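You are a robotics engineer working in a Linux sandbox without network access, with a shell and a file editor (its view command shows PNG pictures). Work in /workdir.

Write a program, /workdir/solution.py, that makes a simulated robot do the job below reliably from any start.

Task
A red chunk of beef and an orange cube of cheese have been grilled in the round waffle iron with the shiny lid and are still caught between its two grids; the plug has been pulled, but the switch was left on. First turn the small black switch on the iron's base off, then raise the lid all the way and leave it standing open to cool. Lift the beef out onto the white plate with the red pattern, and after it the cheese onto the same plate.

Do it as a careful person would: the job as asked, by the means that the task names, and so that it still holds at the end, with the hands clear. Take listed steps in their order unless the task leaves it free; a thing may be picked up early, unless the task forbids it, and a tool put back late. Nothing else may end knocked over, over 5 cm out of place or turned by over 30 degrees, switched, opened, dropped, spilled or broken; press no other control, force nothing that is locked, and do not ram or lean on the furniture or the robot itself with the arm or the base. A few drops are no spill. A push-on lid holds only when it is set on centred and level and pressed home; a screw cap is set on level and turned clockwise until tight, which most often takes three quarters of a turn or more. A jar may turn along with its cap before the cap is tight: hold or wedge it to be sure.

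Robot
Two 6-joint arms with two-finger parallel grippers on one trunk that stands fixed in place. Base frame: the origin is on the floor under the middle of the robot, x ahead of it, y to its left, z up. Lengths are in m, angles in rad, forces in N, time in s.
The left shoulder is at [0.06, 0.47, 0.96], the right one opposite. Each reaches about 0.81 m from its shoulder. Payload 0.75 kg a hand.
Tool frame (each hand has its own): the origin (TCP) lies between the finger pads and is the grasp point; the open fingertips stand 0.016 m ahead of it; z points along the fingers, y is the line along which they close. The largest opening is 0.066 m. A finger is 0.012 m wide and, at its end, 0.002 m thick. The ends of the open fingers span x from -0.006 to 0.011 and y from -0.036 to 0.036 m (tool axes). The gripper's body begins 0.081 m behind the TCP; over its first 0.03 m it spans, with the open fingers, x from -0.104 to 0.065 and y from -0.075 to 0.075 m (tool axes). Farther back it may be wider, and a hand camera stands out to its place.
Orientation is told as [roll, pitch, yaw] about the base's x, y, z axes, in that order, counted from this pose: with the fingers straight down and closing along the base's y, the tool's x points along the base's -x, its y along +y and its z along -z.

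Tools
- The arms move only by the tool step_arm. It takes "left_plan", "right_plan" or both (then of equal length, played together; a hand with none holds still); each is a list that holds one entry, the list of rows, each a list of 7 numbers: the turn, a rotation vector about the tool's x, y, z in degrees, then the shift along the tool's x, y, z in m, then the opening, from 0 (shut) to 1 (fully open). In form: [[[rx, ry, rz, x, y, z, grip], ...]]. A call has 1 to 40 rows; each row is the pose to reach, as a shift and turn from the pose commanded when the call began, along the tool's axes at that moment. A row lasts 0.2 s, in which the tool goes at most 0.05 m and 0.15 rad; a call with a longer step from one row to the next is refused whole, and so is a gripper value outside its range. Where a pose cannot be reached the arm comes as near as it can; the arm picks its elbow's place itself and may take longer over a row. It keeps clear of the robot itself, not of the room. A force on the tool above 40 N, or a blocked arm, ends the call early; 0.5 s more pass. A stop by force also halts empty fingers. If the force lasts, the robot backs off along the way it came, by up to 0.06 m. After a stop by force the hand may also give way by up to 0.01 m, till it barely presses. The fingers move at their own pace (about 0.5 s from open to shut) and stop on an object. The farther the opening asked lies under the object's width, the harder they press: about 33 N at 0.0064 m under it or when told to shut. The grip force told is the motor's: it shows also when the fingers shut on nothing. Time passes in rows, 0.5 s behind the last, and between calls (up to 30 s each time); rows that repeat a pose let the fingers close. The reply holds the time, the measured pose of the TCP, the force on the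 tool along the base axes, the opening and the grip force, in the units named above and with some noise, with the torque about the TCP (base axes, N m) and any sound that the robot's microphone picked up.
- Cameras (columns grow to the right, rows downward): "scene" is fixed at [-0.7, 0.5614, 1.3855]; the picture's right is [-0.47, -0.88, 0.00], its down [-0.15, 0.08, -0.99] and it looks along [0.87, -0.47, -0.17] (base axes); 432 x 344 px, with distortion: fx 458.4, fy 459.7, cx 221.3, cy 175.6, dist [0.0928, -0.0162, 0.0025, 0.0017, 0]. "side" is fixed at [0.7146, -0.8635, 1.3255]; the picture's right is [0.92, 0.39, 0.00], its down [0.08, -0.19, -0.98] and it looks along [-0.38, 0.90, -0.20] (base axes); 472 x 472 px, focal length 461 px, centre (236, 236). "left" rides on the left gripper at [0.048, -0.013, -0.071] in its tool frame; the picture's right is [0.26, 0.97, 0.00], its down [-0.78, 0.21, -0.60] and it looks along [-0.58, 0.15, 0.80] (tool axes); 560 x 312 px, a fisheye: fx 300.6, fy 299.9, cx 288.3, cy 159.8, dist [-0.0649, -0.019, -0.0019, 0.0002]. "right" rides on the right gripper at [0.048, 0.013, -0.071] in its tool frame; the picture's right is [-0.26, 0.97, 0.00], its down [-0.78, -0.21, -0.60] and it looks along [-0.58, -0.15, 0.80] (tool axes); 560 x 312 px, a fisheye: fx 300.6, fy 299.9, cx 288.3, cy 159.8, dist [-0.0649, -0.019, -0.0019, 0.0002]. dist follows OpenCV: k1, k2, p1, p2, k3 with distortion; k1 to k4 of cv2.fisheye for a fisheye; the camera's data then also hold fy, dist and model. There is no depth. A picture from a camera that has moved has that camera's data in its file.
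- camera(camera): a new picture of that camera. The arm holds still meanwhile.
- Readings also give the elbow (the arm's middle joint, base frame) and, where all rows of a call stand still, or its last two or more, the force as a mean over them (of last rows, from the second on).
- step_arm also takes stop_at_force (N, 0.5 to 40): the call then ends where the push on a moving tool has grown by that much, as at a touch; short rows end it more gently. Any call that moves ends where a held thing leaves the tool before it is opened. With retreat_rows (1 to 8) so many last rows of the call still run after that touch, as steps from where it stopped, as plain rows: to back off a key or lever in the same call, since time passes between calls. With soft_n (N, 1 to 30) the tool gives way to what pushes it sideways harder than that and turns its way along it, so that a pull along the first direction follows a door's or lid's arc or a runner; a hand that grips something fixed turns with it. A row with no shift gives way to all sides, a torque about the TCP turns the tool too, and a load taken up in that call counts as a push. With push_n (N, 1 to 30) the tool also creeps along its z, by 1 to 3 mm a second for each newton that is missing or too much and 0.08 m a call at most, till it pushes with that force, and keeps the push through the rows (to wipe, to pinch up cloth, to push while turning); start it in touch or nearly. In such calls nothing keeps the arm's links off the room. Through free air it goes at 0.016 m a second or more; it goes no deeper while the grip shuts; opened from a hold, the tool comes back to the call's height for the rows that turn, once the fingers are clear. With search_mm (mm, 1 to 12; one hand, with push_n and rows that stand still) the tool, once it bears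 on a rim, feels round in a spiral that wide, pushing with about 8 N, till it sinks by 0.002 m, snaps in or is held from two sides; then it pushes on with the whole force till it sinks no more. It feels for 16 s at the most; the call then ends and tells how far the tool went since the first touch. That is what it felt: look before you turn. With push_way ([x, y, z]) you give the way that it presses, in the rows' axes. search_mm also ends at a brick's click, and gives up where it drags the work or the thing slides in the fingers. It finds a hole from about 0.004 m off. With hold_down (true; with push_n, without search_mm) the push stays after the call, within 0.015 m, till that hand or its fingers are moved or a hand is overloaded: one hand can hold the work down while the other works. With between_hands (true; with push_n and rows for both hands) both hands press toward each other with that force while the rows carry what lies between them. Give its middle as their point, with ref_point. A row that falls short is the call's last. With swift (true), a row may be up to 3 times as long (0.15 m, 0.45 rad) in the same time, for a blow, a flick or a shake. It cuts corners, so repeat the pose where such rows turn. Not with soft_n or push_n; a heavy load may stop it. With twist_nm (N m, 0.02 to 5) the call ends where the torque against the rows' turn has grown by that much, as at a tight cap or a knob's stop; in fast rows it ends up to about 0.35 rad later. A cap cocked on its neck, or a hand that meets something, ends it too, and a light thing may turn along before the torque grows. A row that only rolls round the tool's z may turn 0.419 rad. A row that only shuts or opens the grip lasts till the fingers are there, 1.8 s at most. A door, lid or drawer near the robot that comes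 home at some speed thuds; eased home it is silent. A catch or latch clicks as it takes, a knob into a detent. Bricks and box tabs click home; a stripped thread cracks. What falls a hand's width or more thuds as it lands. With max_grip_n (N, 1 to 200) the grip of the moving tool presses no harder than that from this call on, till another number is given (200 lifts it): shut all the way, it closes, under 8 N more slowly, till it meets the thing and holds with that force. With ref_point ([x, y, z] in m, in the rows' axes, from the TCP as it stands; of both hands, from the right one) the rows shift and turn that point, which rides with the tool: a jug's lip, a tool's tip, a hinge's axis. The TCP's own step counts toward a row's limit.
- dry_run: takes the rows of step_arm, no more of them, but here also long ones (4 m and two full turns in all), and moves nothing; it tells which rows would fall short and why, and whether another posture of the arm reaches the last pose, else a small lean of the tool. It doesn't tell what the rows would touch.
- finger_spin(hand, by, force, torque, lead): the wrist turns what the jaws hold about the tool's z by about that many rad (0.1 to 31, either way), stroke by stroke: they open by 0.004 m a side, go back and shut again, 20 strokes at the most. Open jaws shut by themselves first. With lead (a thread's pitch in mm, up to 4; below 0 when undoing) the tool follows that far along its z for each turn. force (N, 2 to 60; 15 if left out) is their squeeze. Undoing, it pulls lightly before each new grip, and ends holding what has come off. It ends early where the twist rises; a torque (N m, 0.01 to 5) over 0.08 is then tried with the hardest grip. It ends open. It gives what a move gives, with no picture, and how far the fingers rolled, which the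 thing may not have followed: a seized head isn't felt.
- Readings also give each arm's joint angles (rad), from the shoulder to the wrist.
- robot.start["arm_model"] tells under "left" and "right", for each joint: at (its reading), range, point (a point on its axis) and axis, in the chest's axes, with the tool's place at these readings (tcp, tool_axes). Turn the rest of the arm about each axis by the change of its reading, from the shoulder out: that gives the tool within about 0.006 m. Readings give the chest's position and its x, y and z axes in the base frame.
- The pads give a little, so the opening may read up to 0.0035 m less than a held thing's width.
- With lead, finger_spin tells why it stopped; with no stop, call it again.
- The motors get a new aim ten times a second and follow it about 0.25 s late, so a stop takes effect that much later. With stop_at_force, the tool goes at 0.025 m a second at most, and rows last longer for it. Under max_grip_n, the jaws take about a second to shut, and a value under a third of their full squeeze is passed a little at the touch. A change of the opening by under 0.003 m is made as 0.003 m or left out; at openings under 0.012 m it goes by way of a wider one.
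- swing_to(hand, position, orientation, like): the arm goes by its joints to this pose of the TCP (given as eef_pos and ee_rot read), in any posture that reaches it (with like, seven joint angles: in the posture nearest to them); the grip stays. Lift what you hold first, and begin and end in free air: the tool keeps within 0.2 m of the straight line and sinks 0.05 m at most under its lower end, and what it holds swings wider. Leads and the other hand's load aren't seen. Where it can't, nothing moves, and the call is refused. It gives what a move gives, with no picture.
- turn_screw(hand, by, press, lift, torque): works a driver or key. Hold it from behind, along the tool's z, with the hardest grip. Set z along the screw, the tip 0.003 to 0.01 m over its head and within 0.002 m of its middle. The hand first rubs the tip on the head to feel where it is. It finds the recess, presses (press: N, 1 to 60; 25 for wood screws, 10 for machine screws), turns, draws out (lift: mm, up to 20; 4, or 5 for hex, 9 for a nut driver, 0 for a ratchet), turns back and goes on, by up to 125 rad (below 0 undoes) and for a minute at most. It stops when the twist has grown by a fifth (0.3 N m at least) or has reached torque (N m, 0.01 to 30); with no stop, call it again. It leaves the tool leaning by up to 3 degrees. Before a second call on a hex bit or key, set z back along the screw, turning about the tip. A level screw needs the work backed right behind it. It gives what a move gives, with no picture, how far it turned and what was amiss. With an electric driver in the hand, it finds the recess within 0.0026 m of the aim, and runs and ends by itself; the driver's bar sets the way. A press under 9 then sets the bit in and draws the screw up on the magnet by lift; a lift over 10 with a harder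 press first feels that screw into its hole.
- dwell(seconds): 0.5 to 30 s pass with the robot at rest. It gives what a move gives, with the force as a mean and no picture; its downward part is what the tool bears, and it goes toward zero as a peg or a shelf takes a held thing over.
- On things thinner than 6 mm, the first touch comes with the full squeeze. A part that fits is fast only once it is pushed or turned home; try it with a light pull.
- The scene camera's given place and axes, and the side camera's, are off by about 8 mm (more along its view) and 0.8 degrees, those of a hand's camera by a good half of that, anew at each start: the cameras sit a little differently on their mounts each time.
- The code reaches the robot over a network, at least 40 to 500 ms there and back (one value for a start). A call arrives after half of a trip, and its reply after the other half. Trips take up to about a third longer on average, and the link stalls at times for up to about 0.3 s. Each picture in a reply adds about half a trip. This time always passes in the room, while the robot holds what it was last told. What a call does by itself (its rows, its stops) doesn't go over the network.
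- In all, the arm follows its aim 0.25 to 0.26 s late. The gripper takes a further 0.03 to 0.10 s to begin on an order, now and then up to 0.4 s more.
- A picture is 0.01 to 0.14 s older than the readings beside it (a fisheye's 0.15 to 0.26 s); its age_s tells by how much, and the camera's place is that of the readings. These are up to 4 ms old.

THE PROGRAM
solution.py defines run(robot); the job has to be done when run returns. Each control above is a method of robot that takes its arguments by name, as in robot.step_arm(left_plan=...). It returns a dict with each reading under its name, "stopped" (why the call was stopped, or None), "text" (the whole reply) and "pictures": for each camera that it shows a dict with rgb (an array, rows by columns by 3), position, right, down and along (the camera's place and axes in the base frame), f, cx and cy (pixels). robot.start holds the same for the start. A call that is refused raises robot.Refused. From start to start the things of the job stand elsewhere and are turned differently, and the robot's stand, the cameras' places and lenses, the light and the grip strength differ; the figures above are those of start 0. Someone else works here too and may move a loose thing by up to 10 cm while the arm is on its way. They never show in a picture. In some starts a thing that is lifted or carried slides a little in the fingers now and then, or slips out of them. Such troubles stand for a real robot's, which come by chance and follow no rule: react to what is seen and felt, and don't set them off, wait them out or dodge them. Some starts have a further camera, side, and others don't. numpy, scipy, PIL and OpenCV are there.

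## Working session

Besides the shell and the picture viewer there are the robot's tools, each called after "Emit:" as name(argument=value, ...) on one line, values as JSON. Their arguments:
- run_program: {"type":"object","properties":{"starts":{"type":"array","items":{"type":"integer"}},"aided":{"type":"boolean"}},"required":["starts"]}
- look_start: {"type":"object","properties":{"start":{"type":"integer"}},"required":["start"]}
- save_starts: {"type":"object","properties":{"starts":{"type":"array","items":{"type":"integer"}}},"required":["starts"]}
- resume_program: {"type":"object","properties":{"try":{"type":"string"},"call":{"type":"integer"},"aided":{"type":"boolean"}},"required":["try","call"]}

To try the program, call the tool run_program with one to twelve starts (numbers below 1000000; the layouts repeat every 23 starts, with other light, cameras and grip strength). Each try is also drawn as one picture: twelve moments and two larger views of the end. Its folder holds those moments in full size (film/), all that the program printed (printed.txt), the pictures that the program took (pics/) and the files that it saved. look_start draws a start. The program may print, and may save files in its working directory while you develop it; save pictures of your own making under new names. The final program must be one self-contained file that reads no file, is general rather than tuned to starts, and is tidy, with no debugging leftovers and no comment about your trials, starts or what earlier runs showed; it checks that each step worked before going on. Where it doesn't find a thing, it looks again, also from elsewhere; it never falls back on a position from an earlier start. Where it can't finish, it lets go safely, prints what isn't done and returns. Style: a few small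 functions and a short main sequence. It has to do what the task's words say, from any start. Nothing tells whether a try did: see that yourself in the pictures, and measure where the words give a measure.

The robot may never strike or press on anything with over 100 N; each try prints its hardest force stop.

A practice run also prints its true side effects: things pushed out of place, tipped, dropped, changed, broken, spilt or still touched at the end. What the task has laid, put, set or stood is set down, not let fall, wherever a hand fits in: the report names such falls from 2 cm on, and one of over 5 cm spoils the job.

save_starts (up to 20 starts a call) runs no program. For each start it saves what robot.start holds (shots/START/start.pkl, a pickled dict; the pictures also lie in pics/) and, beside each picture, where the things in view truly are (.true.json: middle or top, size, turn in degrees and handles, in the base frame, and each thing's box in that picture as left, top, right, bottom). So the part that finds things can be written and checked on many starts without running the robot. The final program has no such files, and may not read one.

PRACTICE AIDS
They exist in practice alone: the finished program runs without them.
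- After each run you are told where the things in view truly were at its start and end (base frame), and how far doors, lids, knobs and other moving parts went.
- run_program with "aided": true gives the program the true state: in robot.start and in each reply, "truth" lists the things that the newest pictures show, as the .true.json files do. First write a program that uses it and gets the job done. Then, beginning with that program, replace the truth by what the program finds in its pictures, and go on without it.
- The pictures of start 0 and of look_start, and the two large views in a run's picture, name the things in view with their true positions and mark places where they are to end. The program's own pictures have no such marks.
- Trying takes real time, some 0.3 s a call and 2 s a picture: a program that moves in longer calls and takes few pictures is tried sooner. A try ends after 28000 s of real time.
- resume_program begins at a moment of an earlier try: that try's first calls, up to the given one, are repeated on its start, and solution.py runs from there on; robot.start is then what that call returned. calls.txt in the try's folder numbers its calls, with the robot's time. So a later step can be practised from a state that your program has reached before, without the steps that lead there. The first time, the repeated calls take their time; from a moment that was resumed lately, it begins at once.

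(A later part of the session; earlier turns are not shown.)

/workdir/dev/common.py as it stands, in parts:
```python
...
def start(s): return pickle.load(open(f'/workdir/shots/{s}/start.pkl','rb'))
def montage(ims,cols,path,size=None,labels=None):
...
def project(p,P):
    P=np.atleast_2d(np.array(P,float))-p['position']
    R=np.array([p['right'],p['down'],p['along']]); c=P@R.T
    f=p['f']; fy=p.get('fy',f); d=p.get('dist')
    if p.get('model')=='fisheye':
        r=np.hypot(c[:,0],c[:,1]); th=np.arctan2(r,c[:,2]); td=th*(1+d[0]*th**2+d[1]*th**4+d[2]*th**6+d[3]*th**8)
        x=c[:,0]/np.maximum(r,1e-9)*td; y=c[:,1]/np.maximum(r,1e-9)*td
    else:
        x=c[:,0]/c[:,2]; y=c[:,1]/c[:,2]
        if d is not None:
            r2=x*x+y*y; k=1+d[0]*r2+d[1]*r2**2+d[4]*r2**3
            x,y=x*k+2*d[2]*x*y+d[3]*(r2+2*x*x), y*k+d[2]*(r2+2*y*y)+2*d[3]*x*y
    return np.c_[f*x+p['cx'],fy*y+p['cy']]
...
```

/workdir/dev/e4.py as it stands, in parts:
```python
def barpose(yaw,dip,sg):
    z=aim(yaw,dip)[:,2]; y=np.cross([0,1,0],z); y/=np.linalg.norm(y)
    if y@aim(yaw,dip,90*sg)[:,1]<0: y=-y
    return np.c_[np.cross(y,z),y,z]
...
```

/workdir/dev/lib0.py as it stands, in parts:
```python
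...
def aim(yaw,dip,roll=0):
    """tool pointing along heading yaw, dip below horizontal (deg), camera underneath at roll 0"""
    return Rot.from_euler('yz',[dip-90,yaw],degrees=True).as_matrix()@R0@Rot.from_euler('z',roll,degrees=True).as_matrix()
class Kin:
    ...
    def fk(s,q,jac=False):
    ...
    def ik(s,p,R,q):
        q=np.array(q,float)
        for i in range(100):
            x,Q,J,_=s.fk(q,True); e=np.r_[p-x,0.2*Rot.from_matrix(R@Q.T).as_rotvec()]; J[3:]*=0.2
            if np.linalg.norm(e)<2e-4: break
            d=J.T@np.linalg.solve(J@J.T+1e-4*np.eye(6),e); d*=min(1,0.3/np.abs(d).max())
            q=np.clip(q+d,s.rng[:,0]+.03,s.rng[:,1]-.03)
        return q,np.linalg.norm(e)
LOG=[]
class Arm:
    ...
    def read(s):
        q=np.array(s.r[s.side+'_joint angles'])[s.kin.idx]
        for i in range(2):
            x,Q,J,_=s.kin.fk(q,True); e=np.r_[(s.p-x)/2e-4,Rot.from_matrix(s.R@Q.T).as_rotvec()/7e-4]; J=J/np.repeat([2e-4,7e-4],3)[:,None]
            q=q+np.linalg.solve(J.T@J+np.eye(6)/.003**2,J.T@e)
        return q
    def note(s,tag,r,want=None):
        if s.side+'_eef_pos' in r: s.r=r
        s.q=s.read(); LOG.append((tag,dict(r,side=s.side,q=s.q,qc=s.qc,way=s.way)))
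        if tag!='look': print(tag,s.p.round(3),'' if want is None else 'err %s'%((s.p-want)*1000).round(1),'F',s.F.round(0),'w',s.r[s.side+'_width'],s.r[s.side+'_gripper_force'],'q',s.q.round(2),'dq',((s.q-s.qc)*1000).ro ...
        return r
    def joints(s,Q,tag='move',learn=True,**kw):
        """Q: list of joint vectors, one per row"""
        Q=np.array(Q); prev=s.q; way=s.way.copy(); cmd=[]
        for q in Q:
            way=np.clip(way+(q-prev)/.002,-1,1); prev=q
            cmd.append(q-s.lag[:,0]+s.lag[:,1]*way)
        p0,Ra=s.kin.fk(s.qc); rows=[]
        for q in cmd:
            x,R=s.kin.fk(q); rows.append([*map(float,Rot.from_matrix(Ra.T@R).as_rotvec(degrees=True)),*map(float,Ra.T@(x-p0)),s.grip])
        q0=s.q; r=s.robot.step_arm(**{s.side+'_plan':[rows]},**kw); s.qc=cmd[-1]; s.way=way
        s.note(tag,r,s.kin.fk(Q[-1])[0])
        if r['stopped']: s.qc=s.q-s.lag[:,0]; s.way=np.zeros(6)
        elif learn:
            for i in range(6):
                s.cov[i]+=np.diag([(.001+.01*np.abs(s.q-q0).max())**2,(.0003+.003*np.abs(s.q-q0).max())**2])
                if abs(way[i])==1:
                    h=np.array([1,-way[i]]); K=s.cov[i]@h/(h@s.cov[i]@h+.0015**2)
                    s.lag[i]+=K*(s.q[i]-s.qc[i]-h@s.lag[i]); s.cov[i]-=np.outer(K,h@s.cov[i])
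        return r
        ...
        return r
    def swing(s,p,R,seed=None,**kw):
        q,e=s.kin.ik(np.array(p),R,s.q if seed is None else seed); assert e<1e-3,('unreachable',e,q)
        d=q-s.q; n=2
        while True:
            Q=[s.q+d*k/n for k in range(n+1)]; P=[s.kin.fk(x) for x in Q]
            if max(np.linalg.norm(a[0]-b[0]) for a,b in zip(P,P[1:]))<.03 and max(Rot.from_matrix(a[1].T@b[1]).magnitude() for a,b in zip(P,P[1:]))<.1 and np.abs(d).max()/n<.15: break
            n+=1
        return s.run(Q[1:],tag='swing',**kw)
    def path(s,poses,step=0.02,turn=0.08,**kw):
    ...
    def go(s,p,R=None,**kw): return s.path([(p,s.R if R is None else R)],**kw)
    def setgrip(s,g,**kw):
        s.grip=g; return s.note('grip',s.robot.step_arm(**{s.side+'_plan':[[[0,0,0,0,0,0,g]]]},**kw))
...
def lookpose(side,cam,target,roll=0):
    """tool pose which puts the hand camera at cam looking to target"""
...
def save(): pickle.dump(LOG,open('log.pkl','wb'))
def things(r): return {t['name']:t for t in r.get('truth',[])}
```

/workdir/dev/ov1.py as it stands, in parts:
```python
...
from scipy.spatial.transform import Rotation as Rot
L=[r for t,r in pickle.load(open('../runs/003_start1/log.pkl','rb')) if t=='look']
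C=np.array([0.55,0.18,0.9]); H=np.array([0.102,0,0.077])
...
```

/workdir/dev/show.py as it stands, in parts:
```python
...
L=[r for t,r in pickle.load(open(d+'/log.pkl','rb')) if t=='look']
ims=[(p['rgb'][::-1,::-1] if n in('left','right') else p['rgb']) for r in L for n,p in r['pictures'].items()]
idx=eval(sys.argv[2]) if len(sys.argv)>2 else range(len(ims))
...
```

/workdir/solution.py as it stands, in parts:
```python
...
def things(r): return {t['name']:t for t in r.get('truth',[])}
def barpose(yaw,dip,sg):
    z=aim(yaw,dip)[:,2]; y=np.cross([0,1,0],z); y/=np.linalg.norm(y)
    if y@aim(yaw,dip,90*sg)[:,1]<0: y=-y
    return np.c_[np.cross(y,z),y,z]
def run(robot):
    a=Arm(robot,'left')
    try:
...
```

View /workdir/dev/m1.png

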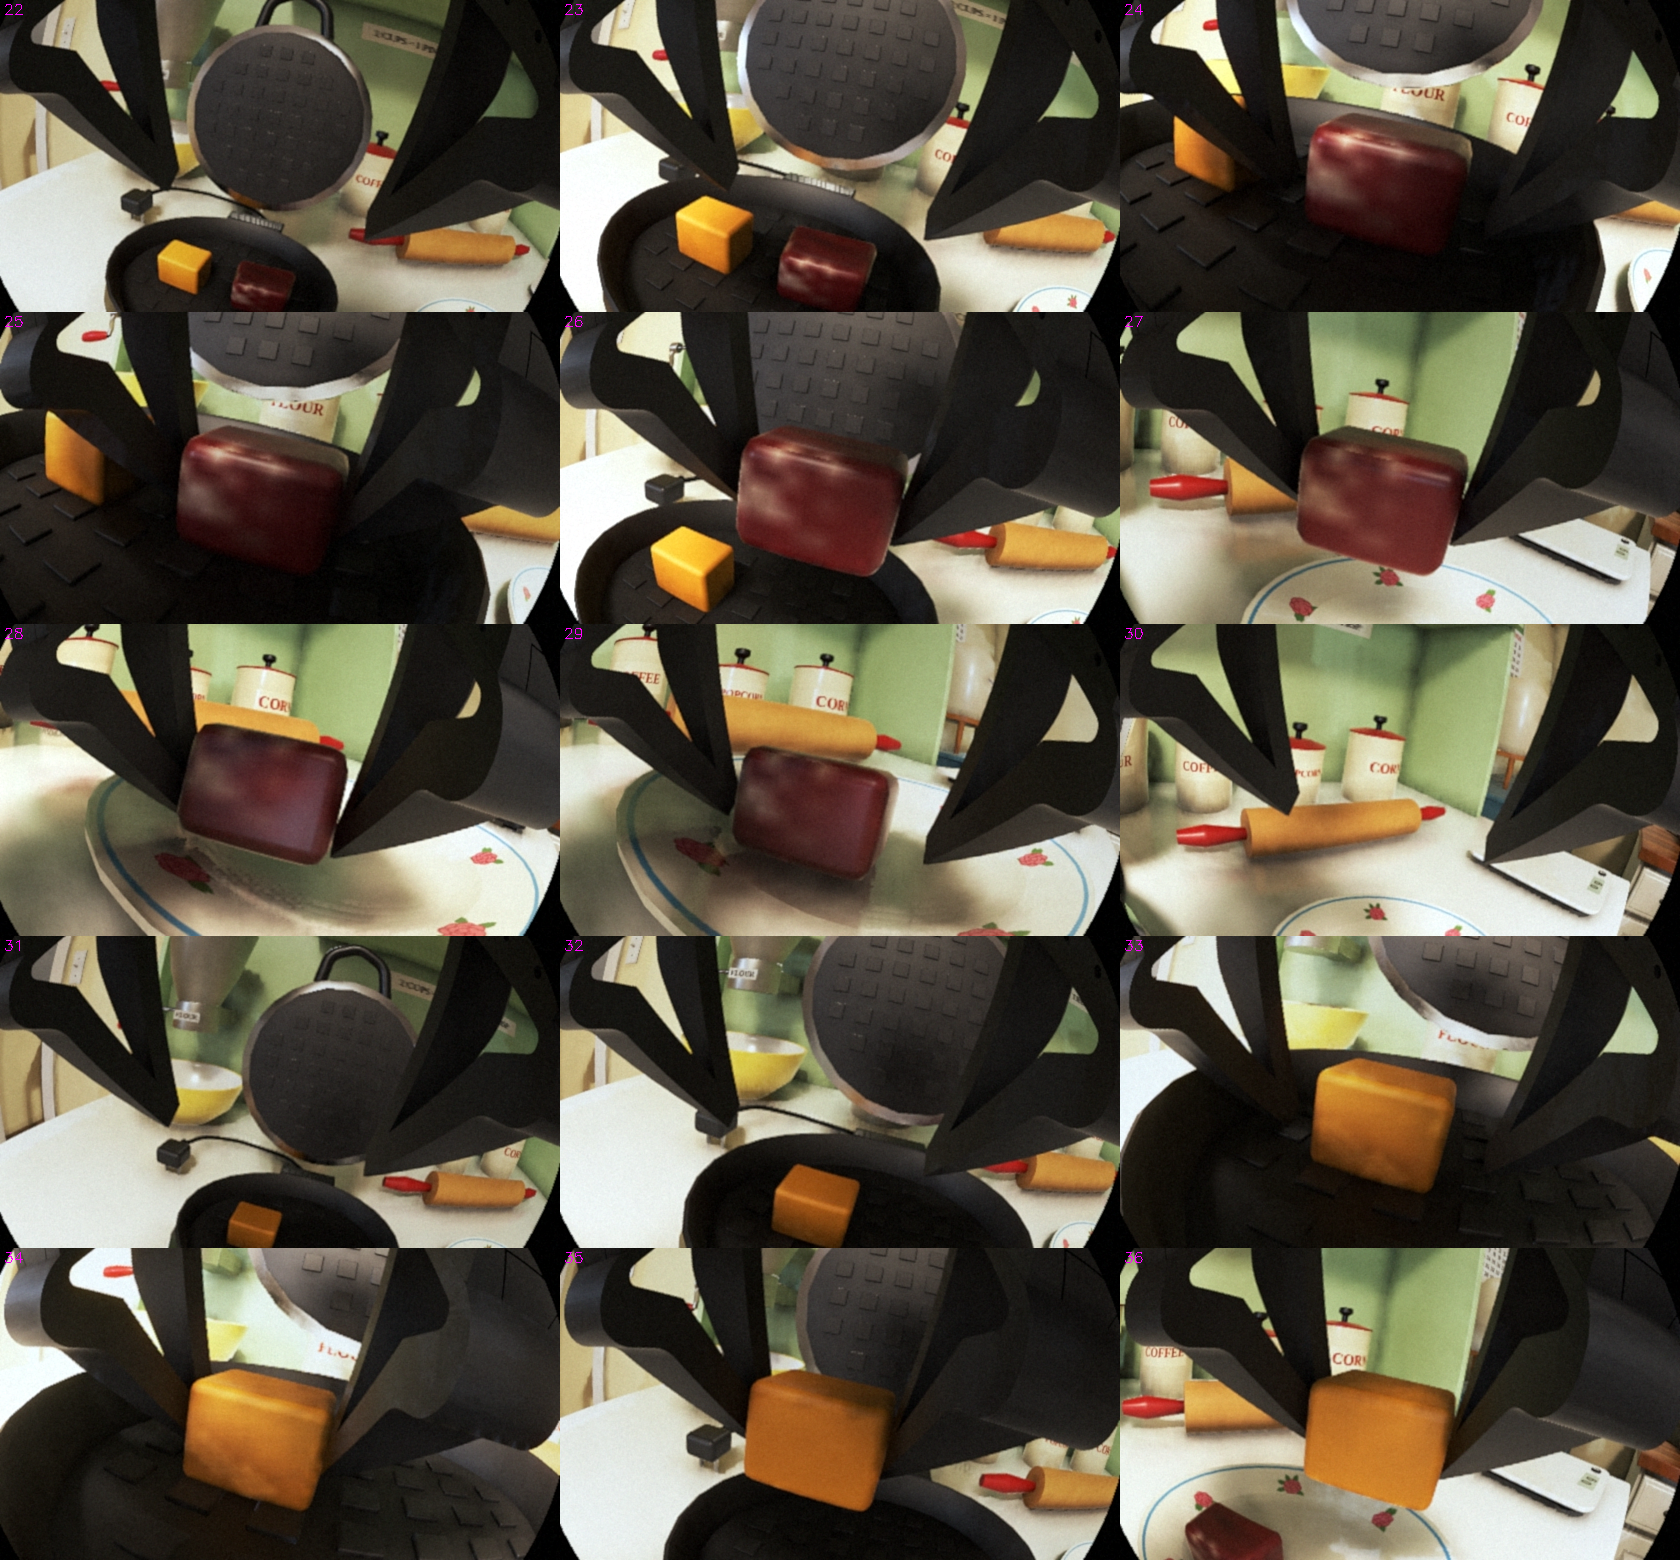

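```bash
cd /workdir/dev
cat > ba.py <<'E'
from common import *
from scipy.spatial.transform import Rotation as Rot
from scipy.optimize import least_squares
def Ry(a): return cv2.Rodrigues(np.array([0,a,0.]))[0]
def ring(r,z,n=36): a=np.arange(n)*2*np.pi/n; return np.c_[r*np.cos(a),r*np.sin(a),np.full(n,z)]
def box(lo,hi): return np.array([[x,y,z] for x in(lo[0],hi[0]) for y in (lo[1],hi[1]) for z in (lo[2],hi[2])])
def ball(n=60):
    k=np.arange(n)+.5; z=1-2*k/n; a=k*2.399963; return np.c_[np.sqrt(1-z*z)*np.cos(a),np.sqrt(1-z*z)*np.sin(a),z]
BALL=ball(80)
def tube(a,b,r,n=16):
    d=(b-a)/np.linalg.norm(b-a); u=np.array([0,0,1.]); v=np.cross(d,u); t=np.arange(n)*2*np.pi/n
    c=r*(np.outer(np.cos(t),u)+np.outer(np.sin(t),v)); return np.vstack([a+c,b+c])
M0=dict(r1=.1,z1=.045,r2=.092,z2=.072,r3=.095,z3=.08,d1=.012,d2=.022,d3=.027,hx0=-.088,hy0=.032,hx1=-.117,hy1=.028,hx2=-.133,hz=.083,hr=.0065,
  s0=.009,s1=.025,sw=.004,st=.003,lx=-.098,ly=.035,lz=.028,lr=.004,bx0=.096,bx1=.11,by=.03,bz=.085,ex=-.17)
H=np.array([.102,0,.077]); SW=np.array([-.103,0,.025])
def iron(m,lid=5.4,sw=25):
    L=lambda P:(P-H)@Ry(np.radians(lid)).T+H
    h=np.array([[m['hx0'],m['hy0']],[m['hx1'],m['hy1']],[m['hx2'],0],[m['hx1'],-m['hy1']],[m['hx0'],-m['hy0']]]); h=np.c_[h,np.full(5,m['hz'])]
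    P={'top':ring(m['r1'],m['z1']),'pan':np.vstack([ring(m['r2'],m['z1']),ring(m['r2'],m['z2'])]),
       'lid':L(np.vstack([ring(m['r3']*k,m['z3']+d) for k,d in[(1,0),(.8,m['d1']),(.5,m['d2']),(.15,m['d3'])]])),
       'lever':box([-m['s1'],-m['sw'],-m['st']],[-m['s0'],m['sw'],m['st']])@Ry(np.radians(sw)).T+SW,
       'hinge':box([m['bx0'],-m['by'],.04],[m['bx1'],m['by'],m['bz']])}
    for k in range(4): P['h%d'%k]=L(tube(h[k],h[k+1],m['hr']))
    for k in (1,2,3): P['k%d'%k]=L(h[k]+BALL*m['hr'])
    for s in(1,-1): P['lamp%d'%s]=BALL[::3]*[.002,m['lr'],m['lr']]+[m['lx'],s*m['ly'],m['lz']]
    return P
def fingers(w):
    F=np.array([[-.007,0,.019],[.007,0,.019],[-.03,0,-.055],[.031,0,-.055],[-.03,.024,-.055],[.031,.024,-.055],[-.015,.018,-.02],[.015,.018,-.02],[0,.004,.019]])
    return [F*[1,s,1]+[0,s*(w/2-.001),0] for s in(1,-1)]
def camof(p,d=np.zeros(6)):
    R=Rot.from_matrix(np.array([p['right'],p['down'],p['along']]).T).as_matrix()
    R=cv2.Rodrigues(np.array(d[3:],float))[0]@R
    return dict(p,position=p['position']+d[:3],right=R[:,0],down=R[:,1],along=R[:,2])
def outline(cam,parts,blockers,gap=4):
    R=np.array([cam['right'],cam['down'],cam['along']]); hulls=[];I=[];J=[];T=[];K=[]; o=0; polys=[]
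    for k,V in enumerate(list(parts)+list(blockers)):
        c=(V-cam['position'])@R.T; xy=c[:,:2]/np.maximum(c[:,2:],.004)
        h=cv2.convexHull(np.float32(xy*300),returnPoints=False)[:,0]; i=h; j=np.roll(h,-1)
        uv=project(cam,V); ln=np.minimum(np.linalg.norm(uv[i]-uv[j],axis=1),400); cum=np.r_[0,np.cumsum(ln)]
        s=np.arange(gap/2,cum[-1],gap); e=np.searchsorted(cum,s)-1; t=(s-cum[e])/np.maximum(ln[e],1e-6)
        polys.append(np.float32(xy[h]*300))
        if k<len(parts): I+=list(i[e]+o);J+=list(j[e]+o);T+=list(t);K+=[k]*len(t); o+=len(V)
    I,J,T,K=map(np.array,(I,J,T,K)); V=np.vstack(parts); P=V[I]+(V[J]-V[I])*T[:,None]
    uv=project(cam,P); d=project(cam,P+(V[J]-V[I])*.01)-uv; d/=np.linalg.norm(d,axis=1)[:,None]+1e-12; n=np.c_[d[:,1],-d[:,0]]
    c=(P-cam['position'])@R.T; xy=c[:,:2]/np.maximum(c[:,2:],.004)*300
    h,w=cam['rgb'].shape[:2]; ok=(uv[:,0]>5)&(uv[:,0]<w-5)&(uv[:,1]>5)&(uv[:,1]<h-5)&(c[:,2]>.01)
    for k,pl in enumerate(polys):
        e=np.roll(pl,-1,0)-pl; e/=np.linalg.norm(e,axis=1)[:,None]+1e-9; nn=np.c_[e[:,1],-e[:,0]]
        dist=(xy@nn.T-(pl*nn).sum(1)).max(1)
        ok&=(K==k)|(dist>(4 if k>=len(parts) else 0.3))
    return I[ok],J[ok],T[ok],K[ok],uv[ok],n[ok]
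def search(g,uv,n,L,minc=8):
    s=np.arange(-L-1,L+1.01,.5); X=np.float32(uv[:,None]+n[:,None]*s[None,:,None])
    v=cv2.remap(g,X[...,0],X[...,1],cv2.INTER_LINEAR,borderMode=cv2.BORDER_REPLICATE)
    d=(v[:,2:]-v[:,:-2]); s=s[1:-1]; k=np.argmax(d[:,1:-1]*np.exp(-.5*(s[1:-1]/L)**2),1)+1; r=np.arange(len(k))
    a,b,c=d[r,k-1],d[r,k],d[r,k+1]; ok=(b>minc)&(b>=a)&(b>=c)
    return s[k]+.25*(a-c)/np.minimum(a-2*b+c,-1e-6),ok,b
def gray(p): return cv2.GaussianBlur(p['rgb'].astype(np.float32).mean(2),(0,0),.7)
def toolpose(r,side):
    return np.array(r[side+'_eef_pos']),Rot.from_euler('xyz',r[side+'_ee_rot']).as_matrix()@np.diag([-1.,1,-1])
def draw(cam,uv,ok,k=2):
    im=cv2.resize(cam['rgb'],None,fx=k,fy=k,interpolation=cv2.INTER_CUBIC)
    for u,o in zip(uv,ok): cv2.circle(im,tuple(int(x) for x in (u+.5)*k-.5),1,(0,255,0) if o else (255,0,0),-1)
    return im[::-1,::-1].copy()
E
cat > ba1.py <<'E'
from ba import *
L=[r for t,r in pickle.load(open('../runs/003_start1/log.pkl','rb')) if t=='look']
C=np.array([.55,.18,.9]); m=dict(M0); D=np.zeros((len(L),6)); keys=[k for k in m if k!='ex']
def corr(r,d,Ls):
    p=r['pictures']['left']; cam=camof(p,d); x,R=toolpose(r,'left'); Q=cv2.Rodrigues(d[3:])[0]
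    bl=[((f@R.T+x)-p['position'])@Q.T+cam['position'] for f in fingers(r['left_width'])]
    I,J,T,K,uv,n=outline(cam,[v+C for v in iron(m).values()],bl); s,ok,b=search(gray(p),uv,n,Ls)
    return I[ok],J[ok],T[ok],(uv+n*s[:,None])[ok],n[ok],draw(cam,uv,ok)
def res(p,d,V,c): I,J,T,uv,n=c[:5]; return ((project(camof(p,d),V[I]+(V[J]-V[I])*T[:,None])-uv)*n).sum(1)
sig=np.repeat([.006,.05],3)
for Ls in [16,12,8,5]:
    for i,r in enumerate(L):
        c=corr(r,D[i],Ls); V=np.vstack(list(iron(m).values()))+C; p=r['pictures']['left']
        D[i]=least_squares(lambda d:np.r_[res(p,d,V,c)/(Ls/4),d/sig],D[i],loss='cauchy',x_scale=sig).x
for Ls in [6,5,4,3,3]:
    cs=[corr(r,D[i],Ls) for i,r in enumerate(L)]
    def f(x):
        mm=dict(zip(keys,x[:len(keys)])); V=np.vstack(list(iron(mm).values()))+C; DD=x[len(keys):].reshape(-1,6)
        return np.concatenate([res(r['pictures']['left'],d,V,c)/.7 for r,d,c in zip(L,DD,cs)]+[(DD/sig).ravel()*.5,[(mm[k]-M0[k])/.006 for k in keys]])
    o=least_squares(f,np.r_[[m[k] for k in keys],D.ravel()],loss='cauchy',x_scale=.01,max_nfev=12); m.update(zip(keys,o.x)); D=o.x[len(keys):].reshape(-1,6); print(Ls,np.median(np.abs(o.fun))*.7)
print({k:round(float(v),4) for k,v in m.items()}); print(np.c_[D[:,:3]*1000,np.degrees(D[:,3:])].round(1))
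montage([corr(L[i],D[i],3)[5][:,270:900] for i in [1,2,3,4,5,8]],3,'m1.png')
E
time python3 ba1.py
```

```text
Traceback (most recent call last):
  File "/workdir/dev/ba1.py", line 13, in <module>
    c=corr(r,D[i],Ls); V=np.vstack(list(iron(m).values()))+C; p=r['pictures']['left']
  File "/workdir/dev/ba1.py", line 5, in corr
    p=r['pictures']['left']; cam=camof(p,d); x,R=toolpose(r,'left'); Q=cv2.Rodrigues(d[3:])[0]
                                                 ~~~~~~~~^^^^^^^^^^
  File "/workdir/dev/ba.py", line 60, in toolpose
    return np.array(r[side+'_eef_pos']),Rot.from_euler('xyz',r[side+'_ee_rot']).as_matrix()@np.diag([-1.,1,-1])
                    ~^^^^^^^^^^^^^^^^^
KeyError: 'left_eef_pos'

real	0m1.876s
user	0m1.324s
sys	0m0.280s
```

View /workdir/dev/m1.png

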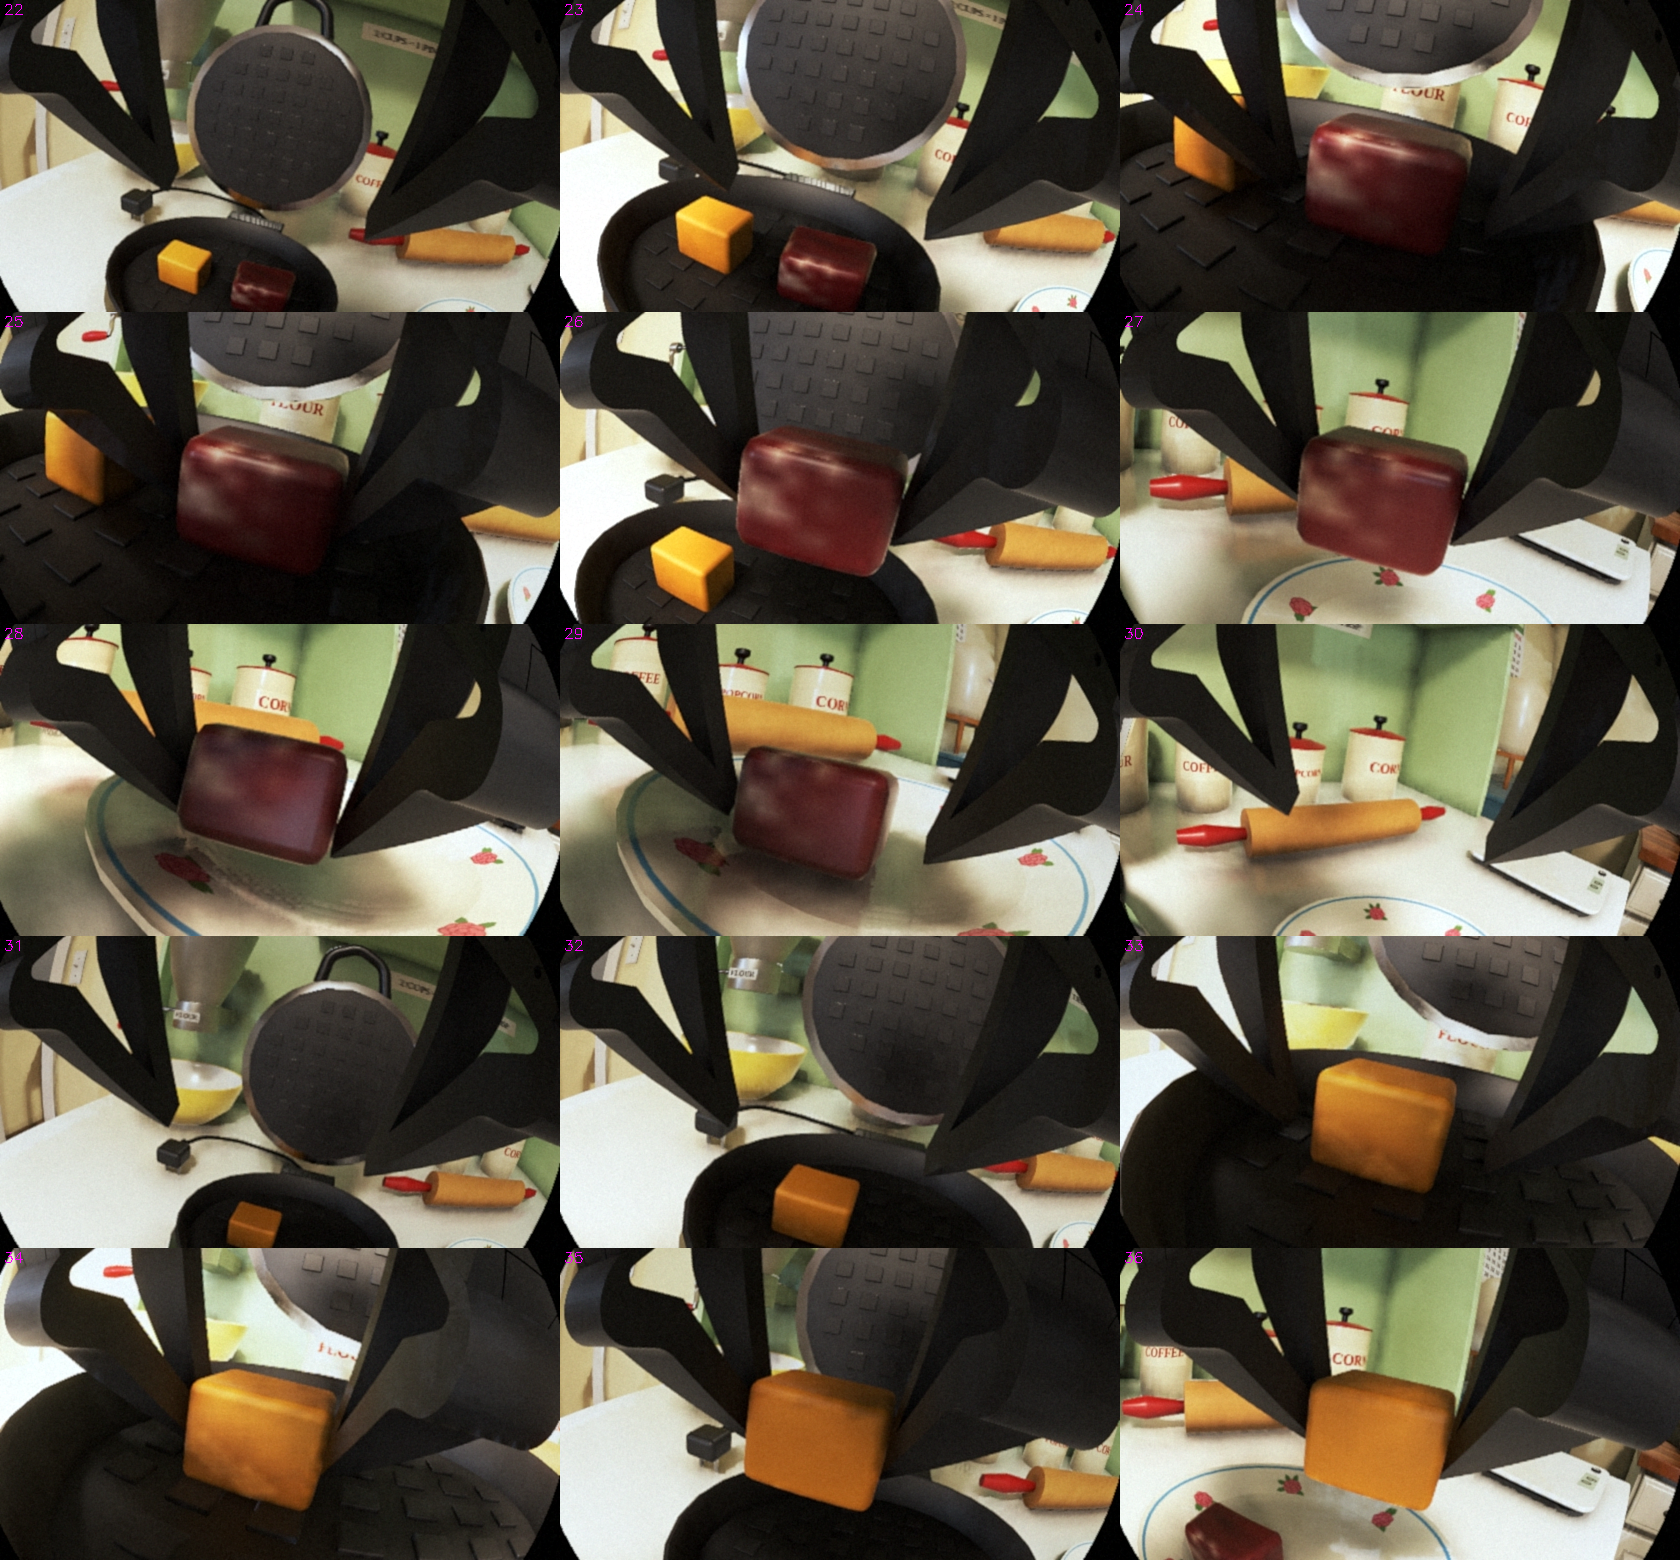

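```bash
cd /workdir/dev; python3 - <<'E'
from ba import *
for side in('left','right'):
    A=[];B=[]
    for s in range(23):
        d=start(s); x,R=toolpose(d,side); p=d['pictures'][side]
        A.append(R.T@(p['position']-x)); B.append(R.T@np.array([p['right'],p['down'],p['along']]).T)
    print(np.mean(A,0).round(5),np.std(A,0).round(5)); print(np.mean(B,0).round(4),np.std(B,0).max())
print({(start(s)['pictures']['left']['f'],start(s)['pictures']['left']['cx'],start(s)['pictures']['right']['cy']) for s in range(23)})
E
cat >> ba.py <<'E'
def mount(side):
    s=1 if side=='left' else -1
    al=np.array([-0.048,0.01286*s,0.0667]); al=np.array([-.5782,.1549*s,.8010]); rt=np.array([.2588*s,.9659,0]); 
    return np.array([.048,-.0129*s,-.071]),Rot.from_matrix(np.c_[rt,np.cross(al,rt),al]).as_matrix()
def tool_of(cam,side):
    c,M=mount(side); R=np.array([cam['right'],cam['down'],cam['along']]).T@M.T
    return cam['position']-R@c,R
E
python3 - <<'E'
s=open('/workdir/dev/ba1.py').read()
s=s.replace("x,R=toolpose(r,'left'); Q=cv2.Rodrigues(d[3:])[0]","x,R=tool_of(cam,'left')").replace("bl=[((f@R.T+x)-p['position'])@Q.T+cam['position'] for f in fingers(r['left_width'])]","bl=[f@R.T+x for f in fingers(.066)]")
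open('/workdir/dev/ba1.py','w').write(s)
E
time python3 ba1.py
```

```text
[ 0.04782 -0.01268 -0.07064] [0.00059 0.00049 0.00033]
[[ 2.564e-01 -7.757e-01 -5.767e-01]
 [ 9.666e-01  2.058e-01  1.529e-01]
 [ 1.000e-04 -5.967e-01  8.025e-01]] 0.0010501969825259024
[ 0.04811  0.01273 -0.07098] [0.00043 0.00021 0.00027]
[[-2.559e-01 -7.758e-01 -5.767e-01]
 [ 9.667e-01 -2.052e-01 -1.529e-01]
 [ 3.000e-04 -5.966e-01  8.025e-01]] 0.0012384292448161763
{(300.6, 288.3, 159.8)}
6 0.4846231163594771
5 0.3994163136663963
4 0.30651339066153105
3 0.2644468504771723
3 0.25098569652899033
{'r1': 0.0979, 'z1': 0.0447, 'r2': 0.091, 'z2': 0.0735, 'r3': 0.0939, 'z3': 0.0803, 'd1': 0.0154, 'd2': 0.0228, 'd3': 0.0243, 'hx0': -0.0886, 'hy0': 0.0352, 'hx1': -0.1229, 'hy1': 0.0287, 'hx2': -0.1367, 'hz': 0.0832, 'hr': 0.0064, 's0': 0.0014, 's1': 0.0236, 'sw': 0.004, 'st': 0.0026, 'lx': -0.0962, 'ly': 0.0398, 'lz': 0.0256, 'lr': 0.0055, 'bx0': 0.0907, 'bx1': 0.1009, 'by': 0.0295, 'bz': 0.0835, 'ex': -0.17}
[[ -1.4   4.    0.5  -0.8  -0.8   0.3]
 [ -0.6   1.2   4.8  -1.   -0.   -0.8]
 [ -2.4   2.    1.2  -1.4  -1.   -0.6]
 [  2.2   2.3  -2.1  -1.1  -0.6  -0.4]
 [ -2.6  -4.4   0.3  -1.3  -1.3   1. ]
 [ -0.2  -0.9   5.1  -0.9  -1.2   1.2]
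 [  2.1   1.2  -1.2  -2.1  -0.2  -1.3]
 [ -2.6   3.6  -4.9  -1.4   0.9  -0.8]
 [ -1.2   4.2  -2.3  -1.5   0.7  -1.4]
 [-29.    1.7  -9.9  -0.9  -3.7  -1.3]]
real	0m46.972s
user	0m51.411s
sys	0m0.438s
```

View /workdir/dev/m1.png

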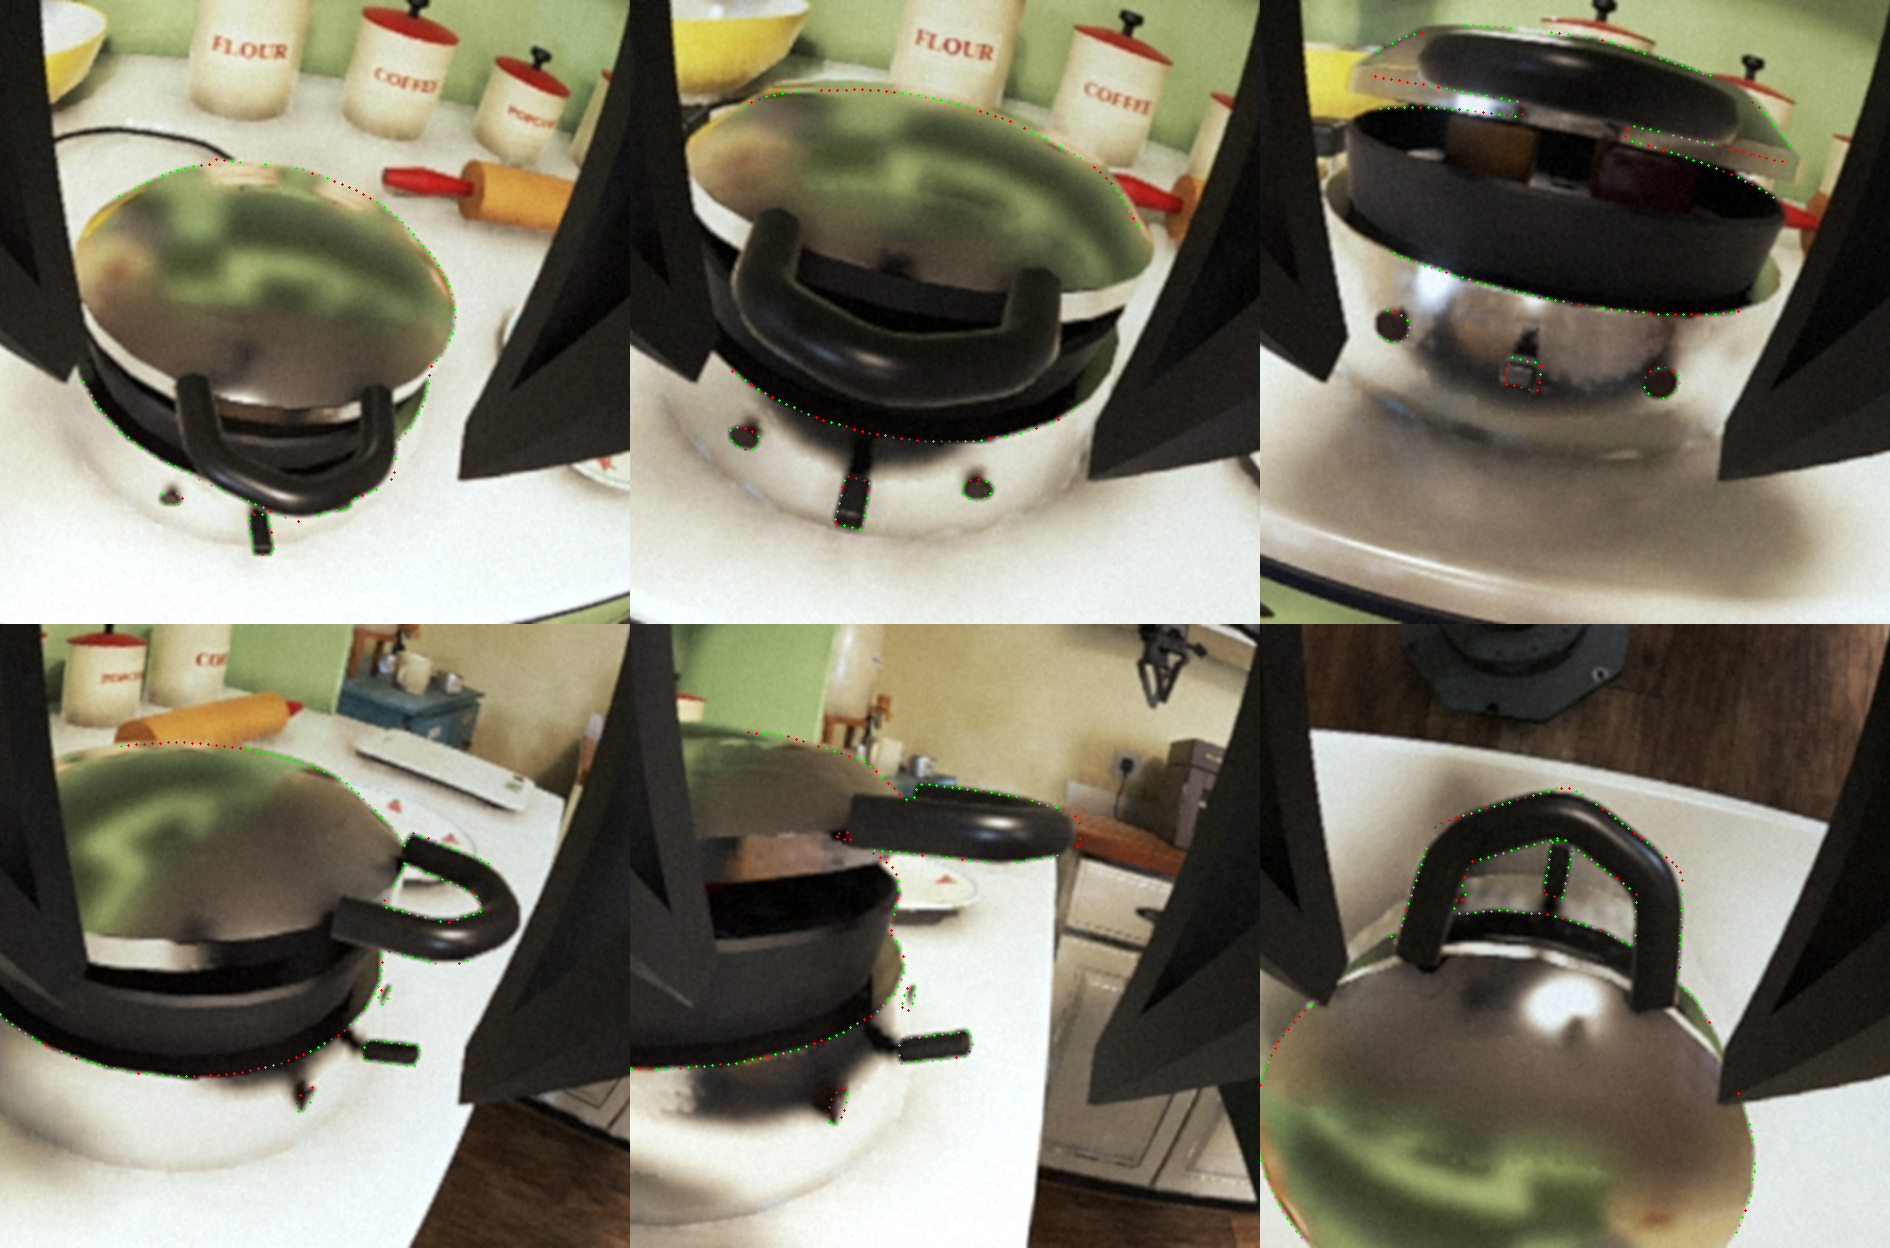

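```bash
cd /workdir/dev; python3 - <<'E'
s=open('lib0.py').read()
i=s.index("    def joints("); j=s.index("    def swing(")
new='''    def run(s,Q,tag='move',learn=True,**kw):
        prev=s.q; way=s.way.copy(); cmd=[s.qc]; ways=[way]
        for q in Q:
            way=np.clip(way+(q-prev)/.002,-1,1); prev=q
            c=q-s.lag[:,0]+s.lag[:,1]*way; b=cmd[-1]
            (x0,Ra),(x1,Rb)=s.kin.fk(b),s.kin.fk(c)
            n=int(np.ceil(max(np.linalg.norm(x1-x0)/.042,Rot.from_matrix(Ra.T@Rb).magnitude()/.125,np.abs(c-b).max()/.18,1e-3)))
            cmd+=[b+(c-b)*k/n for k in range(1,n+1)]; ways+=[way]*n
        q0=s.q
        for k in range(1,len(cmd),40):
            p0,Ra=s.kin.fk(s.qc); rows=[]
            for q in cmd[k:k+40]:
                x,R=s.kin.fk(q); rows.append([*map(float,Rot.from_matrix(Ra.T@R).as_rotvec(degrees=True)),*map(float,Ra.T@(x-p0)),s.grip])
            r=s.robot.step_arm(**{s.side+'_plan':[rows]},**kw); s.qc=cmd[k:k+40][-1]; s.way=ways[k:k+40][-1]
            s.note(tag,r,s.kin.fk(Q[-1])[0])
            if r['stopped']: s.qc=s.q-s.lag[:,0]; s.way=np.zeros(6); return r
        if learn:
            Ji=np.linalg.pinv(s.kin.fk(s.q,True)[2]); var=.0015**2+(Ji**2)@np.repeat([.0004,.001],3)**2
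            for i in range(6):
                s.cov[i]+=np.diag([(.001+.01*np.abs(s.q-q0).max())**2,(.0003+.003*np.abs(s.q-q0).max())**2])
                if abs(way[i])==1:
                    h=np.array([1,-way[i]]); K=s.cov[i]@h/(h@s.cov[i]@h+var[i])
                    s.lag[i]+=K*(s.q[i]-s.qc[i]-h@s.lag[i]); s.cov[i]-=np.outer(K,h@s.cov[i])
        return r
'''
s=s[:i]+new+s[j:]
s=s.replace("q=np.clip(q+d,s.rng[:,0]+.03,s.rng[:,1]-.03)","q=np.clip(q+d,s.rng[:,0]+[.05,.05,.40,.05,.05,.05],s.rng[:,1]-.05)")
s=s.replace("LOG.append((tag,dict(r,side=s.side,q=s.q,qc=s.qc,way=s.way)))","LOG.append((tag,dict(r,side=s.side,q=s.q,qc=s.qc,way=s.way,width=s.r[s.side+'_width'],reading={k:v for k,v in s.r.items() if k.startswith(s.side)})))")
s=s.replace("        if tag!='look': print(","        if tag!='look' and (VERBOSE or r.get('stopped')): print(")
s=s.replace("LOG=[]","LOG=[]; VERBOSE=False")
s+='''
def barpose(yaw,dip,sg):
    z=aim(yaw,dip)[:,2]; y=np.cross([0,1,0],z); y/=np.linalg.norm(y)
    if y@aim(yaw,dip,90*sg)[:,1]<0: y=-y
    return np.c_[np.cross(y,z),y,z]
'''
open('lib0.py','w').write(s)
E
cat > e5.py <<'E'
def run(robot):
    T=things(robot.start); LOG.append(('start',robot.start))
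    C=np.array(T['waffle iron lid']['pivot'])-[.102,0,.077]; side='left' if C[1]>0 else 'right'; sg=1 if side=='left' else -1
    a=Arm(robot,side); S=np.array([.06,.47*sg,.96])
    def head(p): return np.degrees(np.arctan2(p[1]-S[1],p[0]-S[0]))
    def look(tag,cam=None):
        r=a.look(cam); LOG[-1][1]['what']=tag
        for n,t in things(r).items():
            if n in T and n in('waffle iron','cake plate','beef chunk','cheese cube') and np.abs(np.array(t['centre'])-T[n]['centre']).max()>.004: print(tag,n,T[n]['centre'],'->',t['centre'],t.get('yaw'),t.get('tilt'))
            T[n]=t
    def view(tag,cam,tg,roll=0):
        p,R=lookpose(side,C+np.array(cam)*[1,sg,1],C+np.array(tg)*[1,sg,1],roll*sg)
        try: a.swing(p,R)
        except AssertionError as e: print(tag,cam,e); return
        look(tag)
    try:
        for cam,tg,roll in [([-.25,.2,.42],[0,0,.05],0),([-.22,.1,.3],[0,0,.05],0),([-.2,-.05,.3],[0,0,.05],0),([-.24,.0,.21],[-.02,0,.05],0),([-.13,.2,.22],[-.04,0,.05],0),([-.05,.2,.3],[-.02,0,.05],0),
              ([-.12,.05,.35],[0,0,.05],180),([-.2,-.02,.28],[-.02,0,.05],90),([-.24,-.08,.2],[-.03,0,.05],90),([-.22,.1,.3],[0,0,.05],0)]: view('closed',cam,tg,roll)
        H=C+[.102,0,.077]
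        def handle(deg): t=np.radians(deg+1.45); return H+.2347*np.array([-np.cos(t),0,np.sin(t)])
        yaw=head(C)*.5
        R=aim(yaw,35,90*sg); z=R[:,2]; tip=C+[-.116,0,.05]; back=np.array([-.06*np.cos(np.radians(yaw)),-.06*np.sin(np.radians(yaw)),0])
        a.swing(tip+back+[-.02,0,.12],R); a.go(tip+back-z*.016,R); look('preswitch'); a.setgrip(0)
        a.go(tip-z*.016,R); look('switch'); a.go(tip-z*.016-[0,0,.033],R,step=.008,learn=False); look('switch'); a.go(tip-z*.016,R); a.go(tip+back-z*.016,R); a.setgrip(.7); look('postswitch')
        R=barpose(yaw,10,sg); z=R[:,2]
        a.go(handle(5.4)-z*.06,R); look('prelid'); a.go(handle(5.4),R); a.setgrip(0,max_grip_n=12); look('lid')
        y1=head(handle(100))*.8
        for lo,hi in[(5.4,50),(50,101)]:
            a.path([(handle(d),barpose(yaw+(y1-yaw)*d/100,10,sg)) for d in np.linspace(lo,hi,10)[1:]],learn=False); look('lid')
        a.setgrip(.55); look('lid'); a.go(a.p-a.R[:,2]*.05); look('lid'); a.setgrip(1); a.go(a.p-a.R[:,2]*.06); look('lid'); print('lid',T['waffle iron lid']['now'],'switch',T.get('waffle iron switch',{}).get('now'))
        a.swing(C+[-.15,.05*sg,.3],aim(head(C),60))
        for cam,tg in [([-.22,.1,.3],[0,0,.1]),([-.18,.0,.24],[0,0,.07]),([-.12,.14,.24],[0,0,.07])]: view('open',cam,tg)
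        P=np.array(T['cake plate']['centre']); d=(P-S)*[1,1,0]; dist=np.linalg.norm(d); d/=dist; n=np.array([-d[1],d[0],0])
        dip=70 if dist<.6 else 45
        for name,off in [('beef chunk',-1),('cheese cube',1)]:
            f=np.array(T[name]['centre']); R=aim(0,dip); z=R[:,2]
            a.swing(f-z*.13+[0,0,.0],R); look('food')
            a.go(f-z*.06+[0,0,.0],R); look('food'); f=np.array(T[name]['centre'])
            a.go(f+[0,0,.004],R); look('grasp')
            a.setgrip(0,max_grip_n=5); look('grasp')
            a.go(f+[-.02,0,.08],R); look('held')
            P=np.array(T['cake plate']['centre'])
            g=P+off*.024*n-d*min(.03,max(0,dist-.71))+[0,0,.014]; R=aim(head(P),dip)
            if np.linalg.norm((g-S)[:2])>.735: print('too far',dist); a.go(f+[0,0,.004]); a.setgrip(1); a.go(f+[-.02,0,.08]); break
            a.swing(g-d*.08+[0,0,.1],R); look('plate'); a.go(g-d*.03+[0,0,.045],R); look('plate')
            P2=np.array(T['cake plate']['centre']); g+=P2-P
            a.go(g+[0,0,.02],R); a.go(g,R); look('place')
            a.setgrip(min(1,a.r[side+'_width']/.066+.2)); look('placed')
            a.go(g+[0,0,.03]-R[:,2]*.08,R); a.setgrip(1); look('after')
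        P=np.array(T['cake plate']['centre'])
        for back,up in [(.25,.3),(.2,.2)]:
            p,R=lookpose(side,P-d*back+[0,0,up],P)
            try: a.swing(p,R); look('plateview')
            except AssertionError as e: print('plateview',e)
    finally: save()
E
cat lib0.py e5.py > ../solution.py
```

```text
(no output)
```

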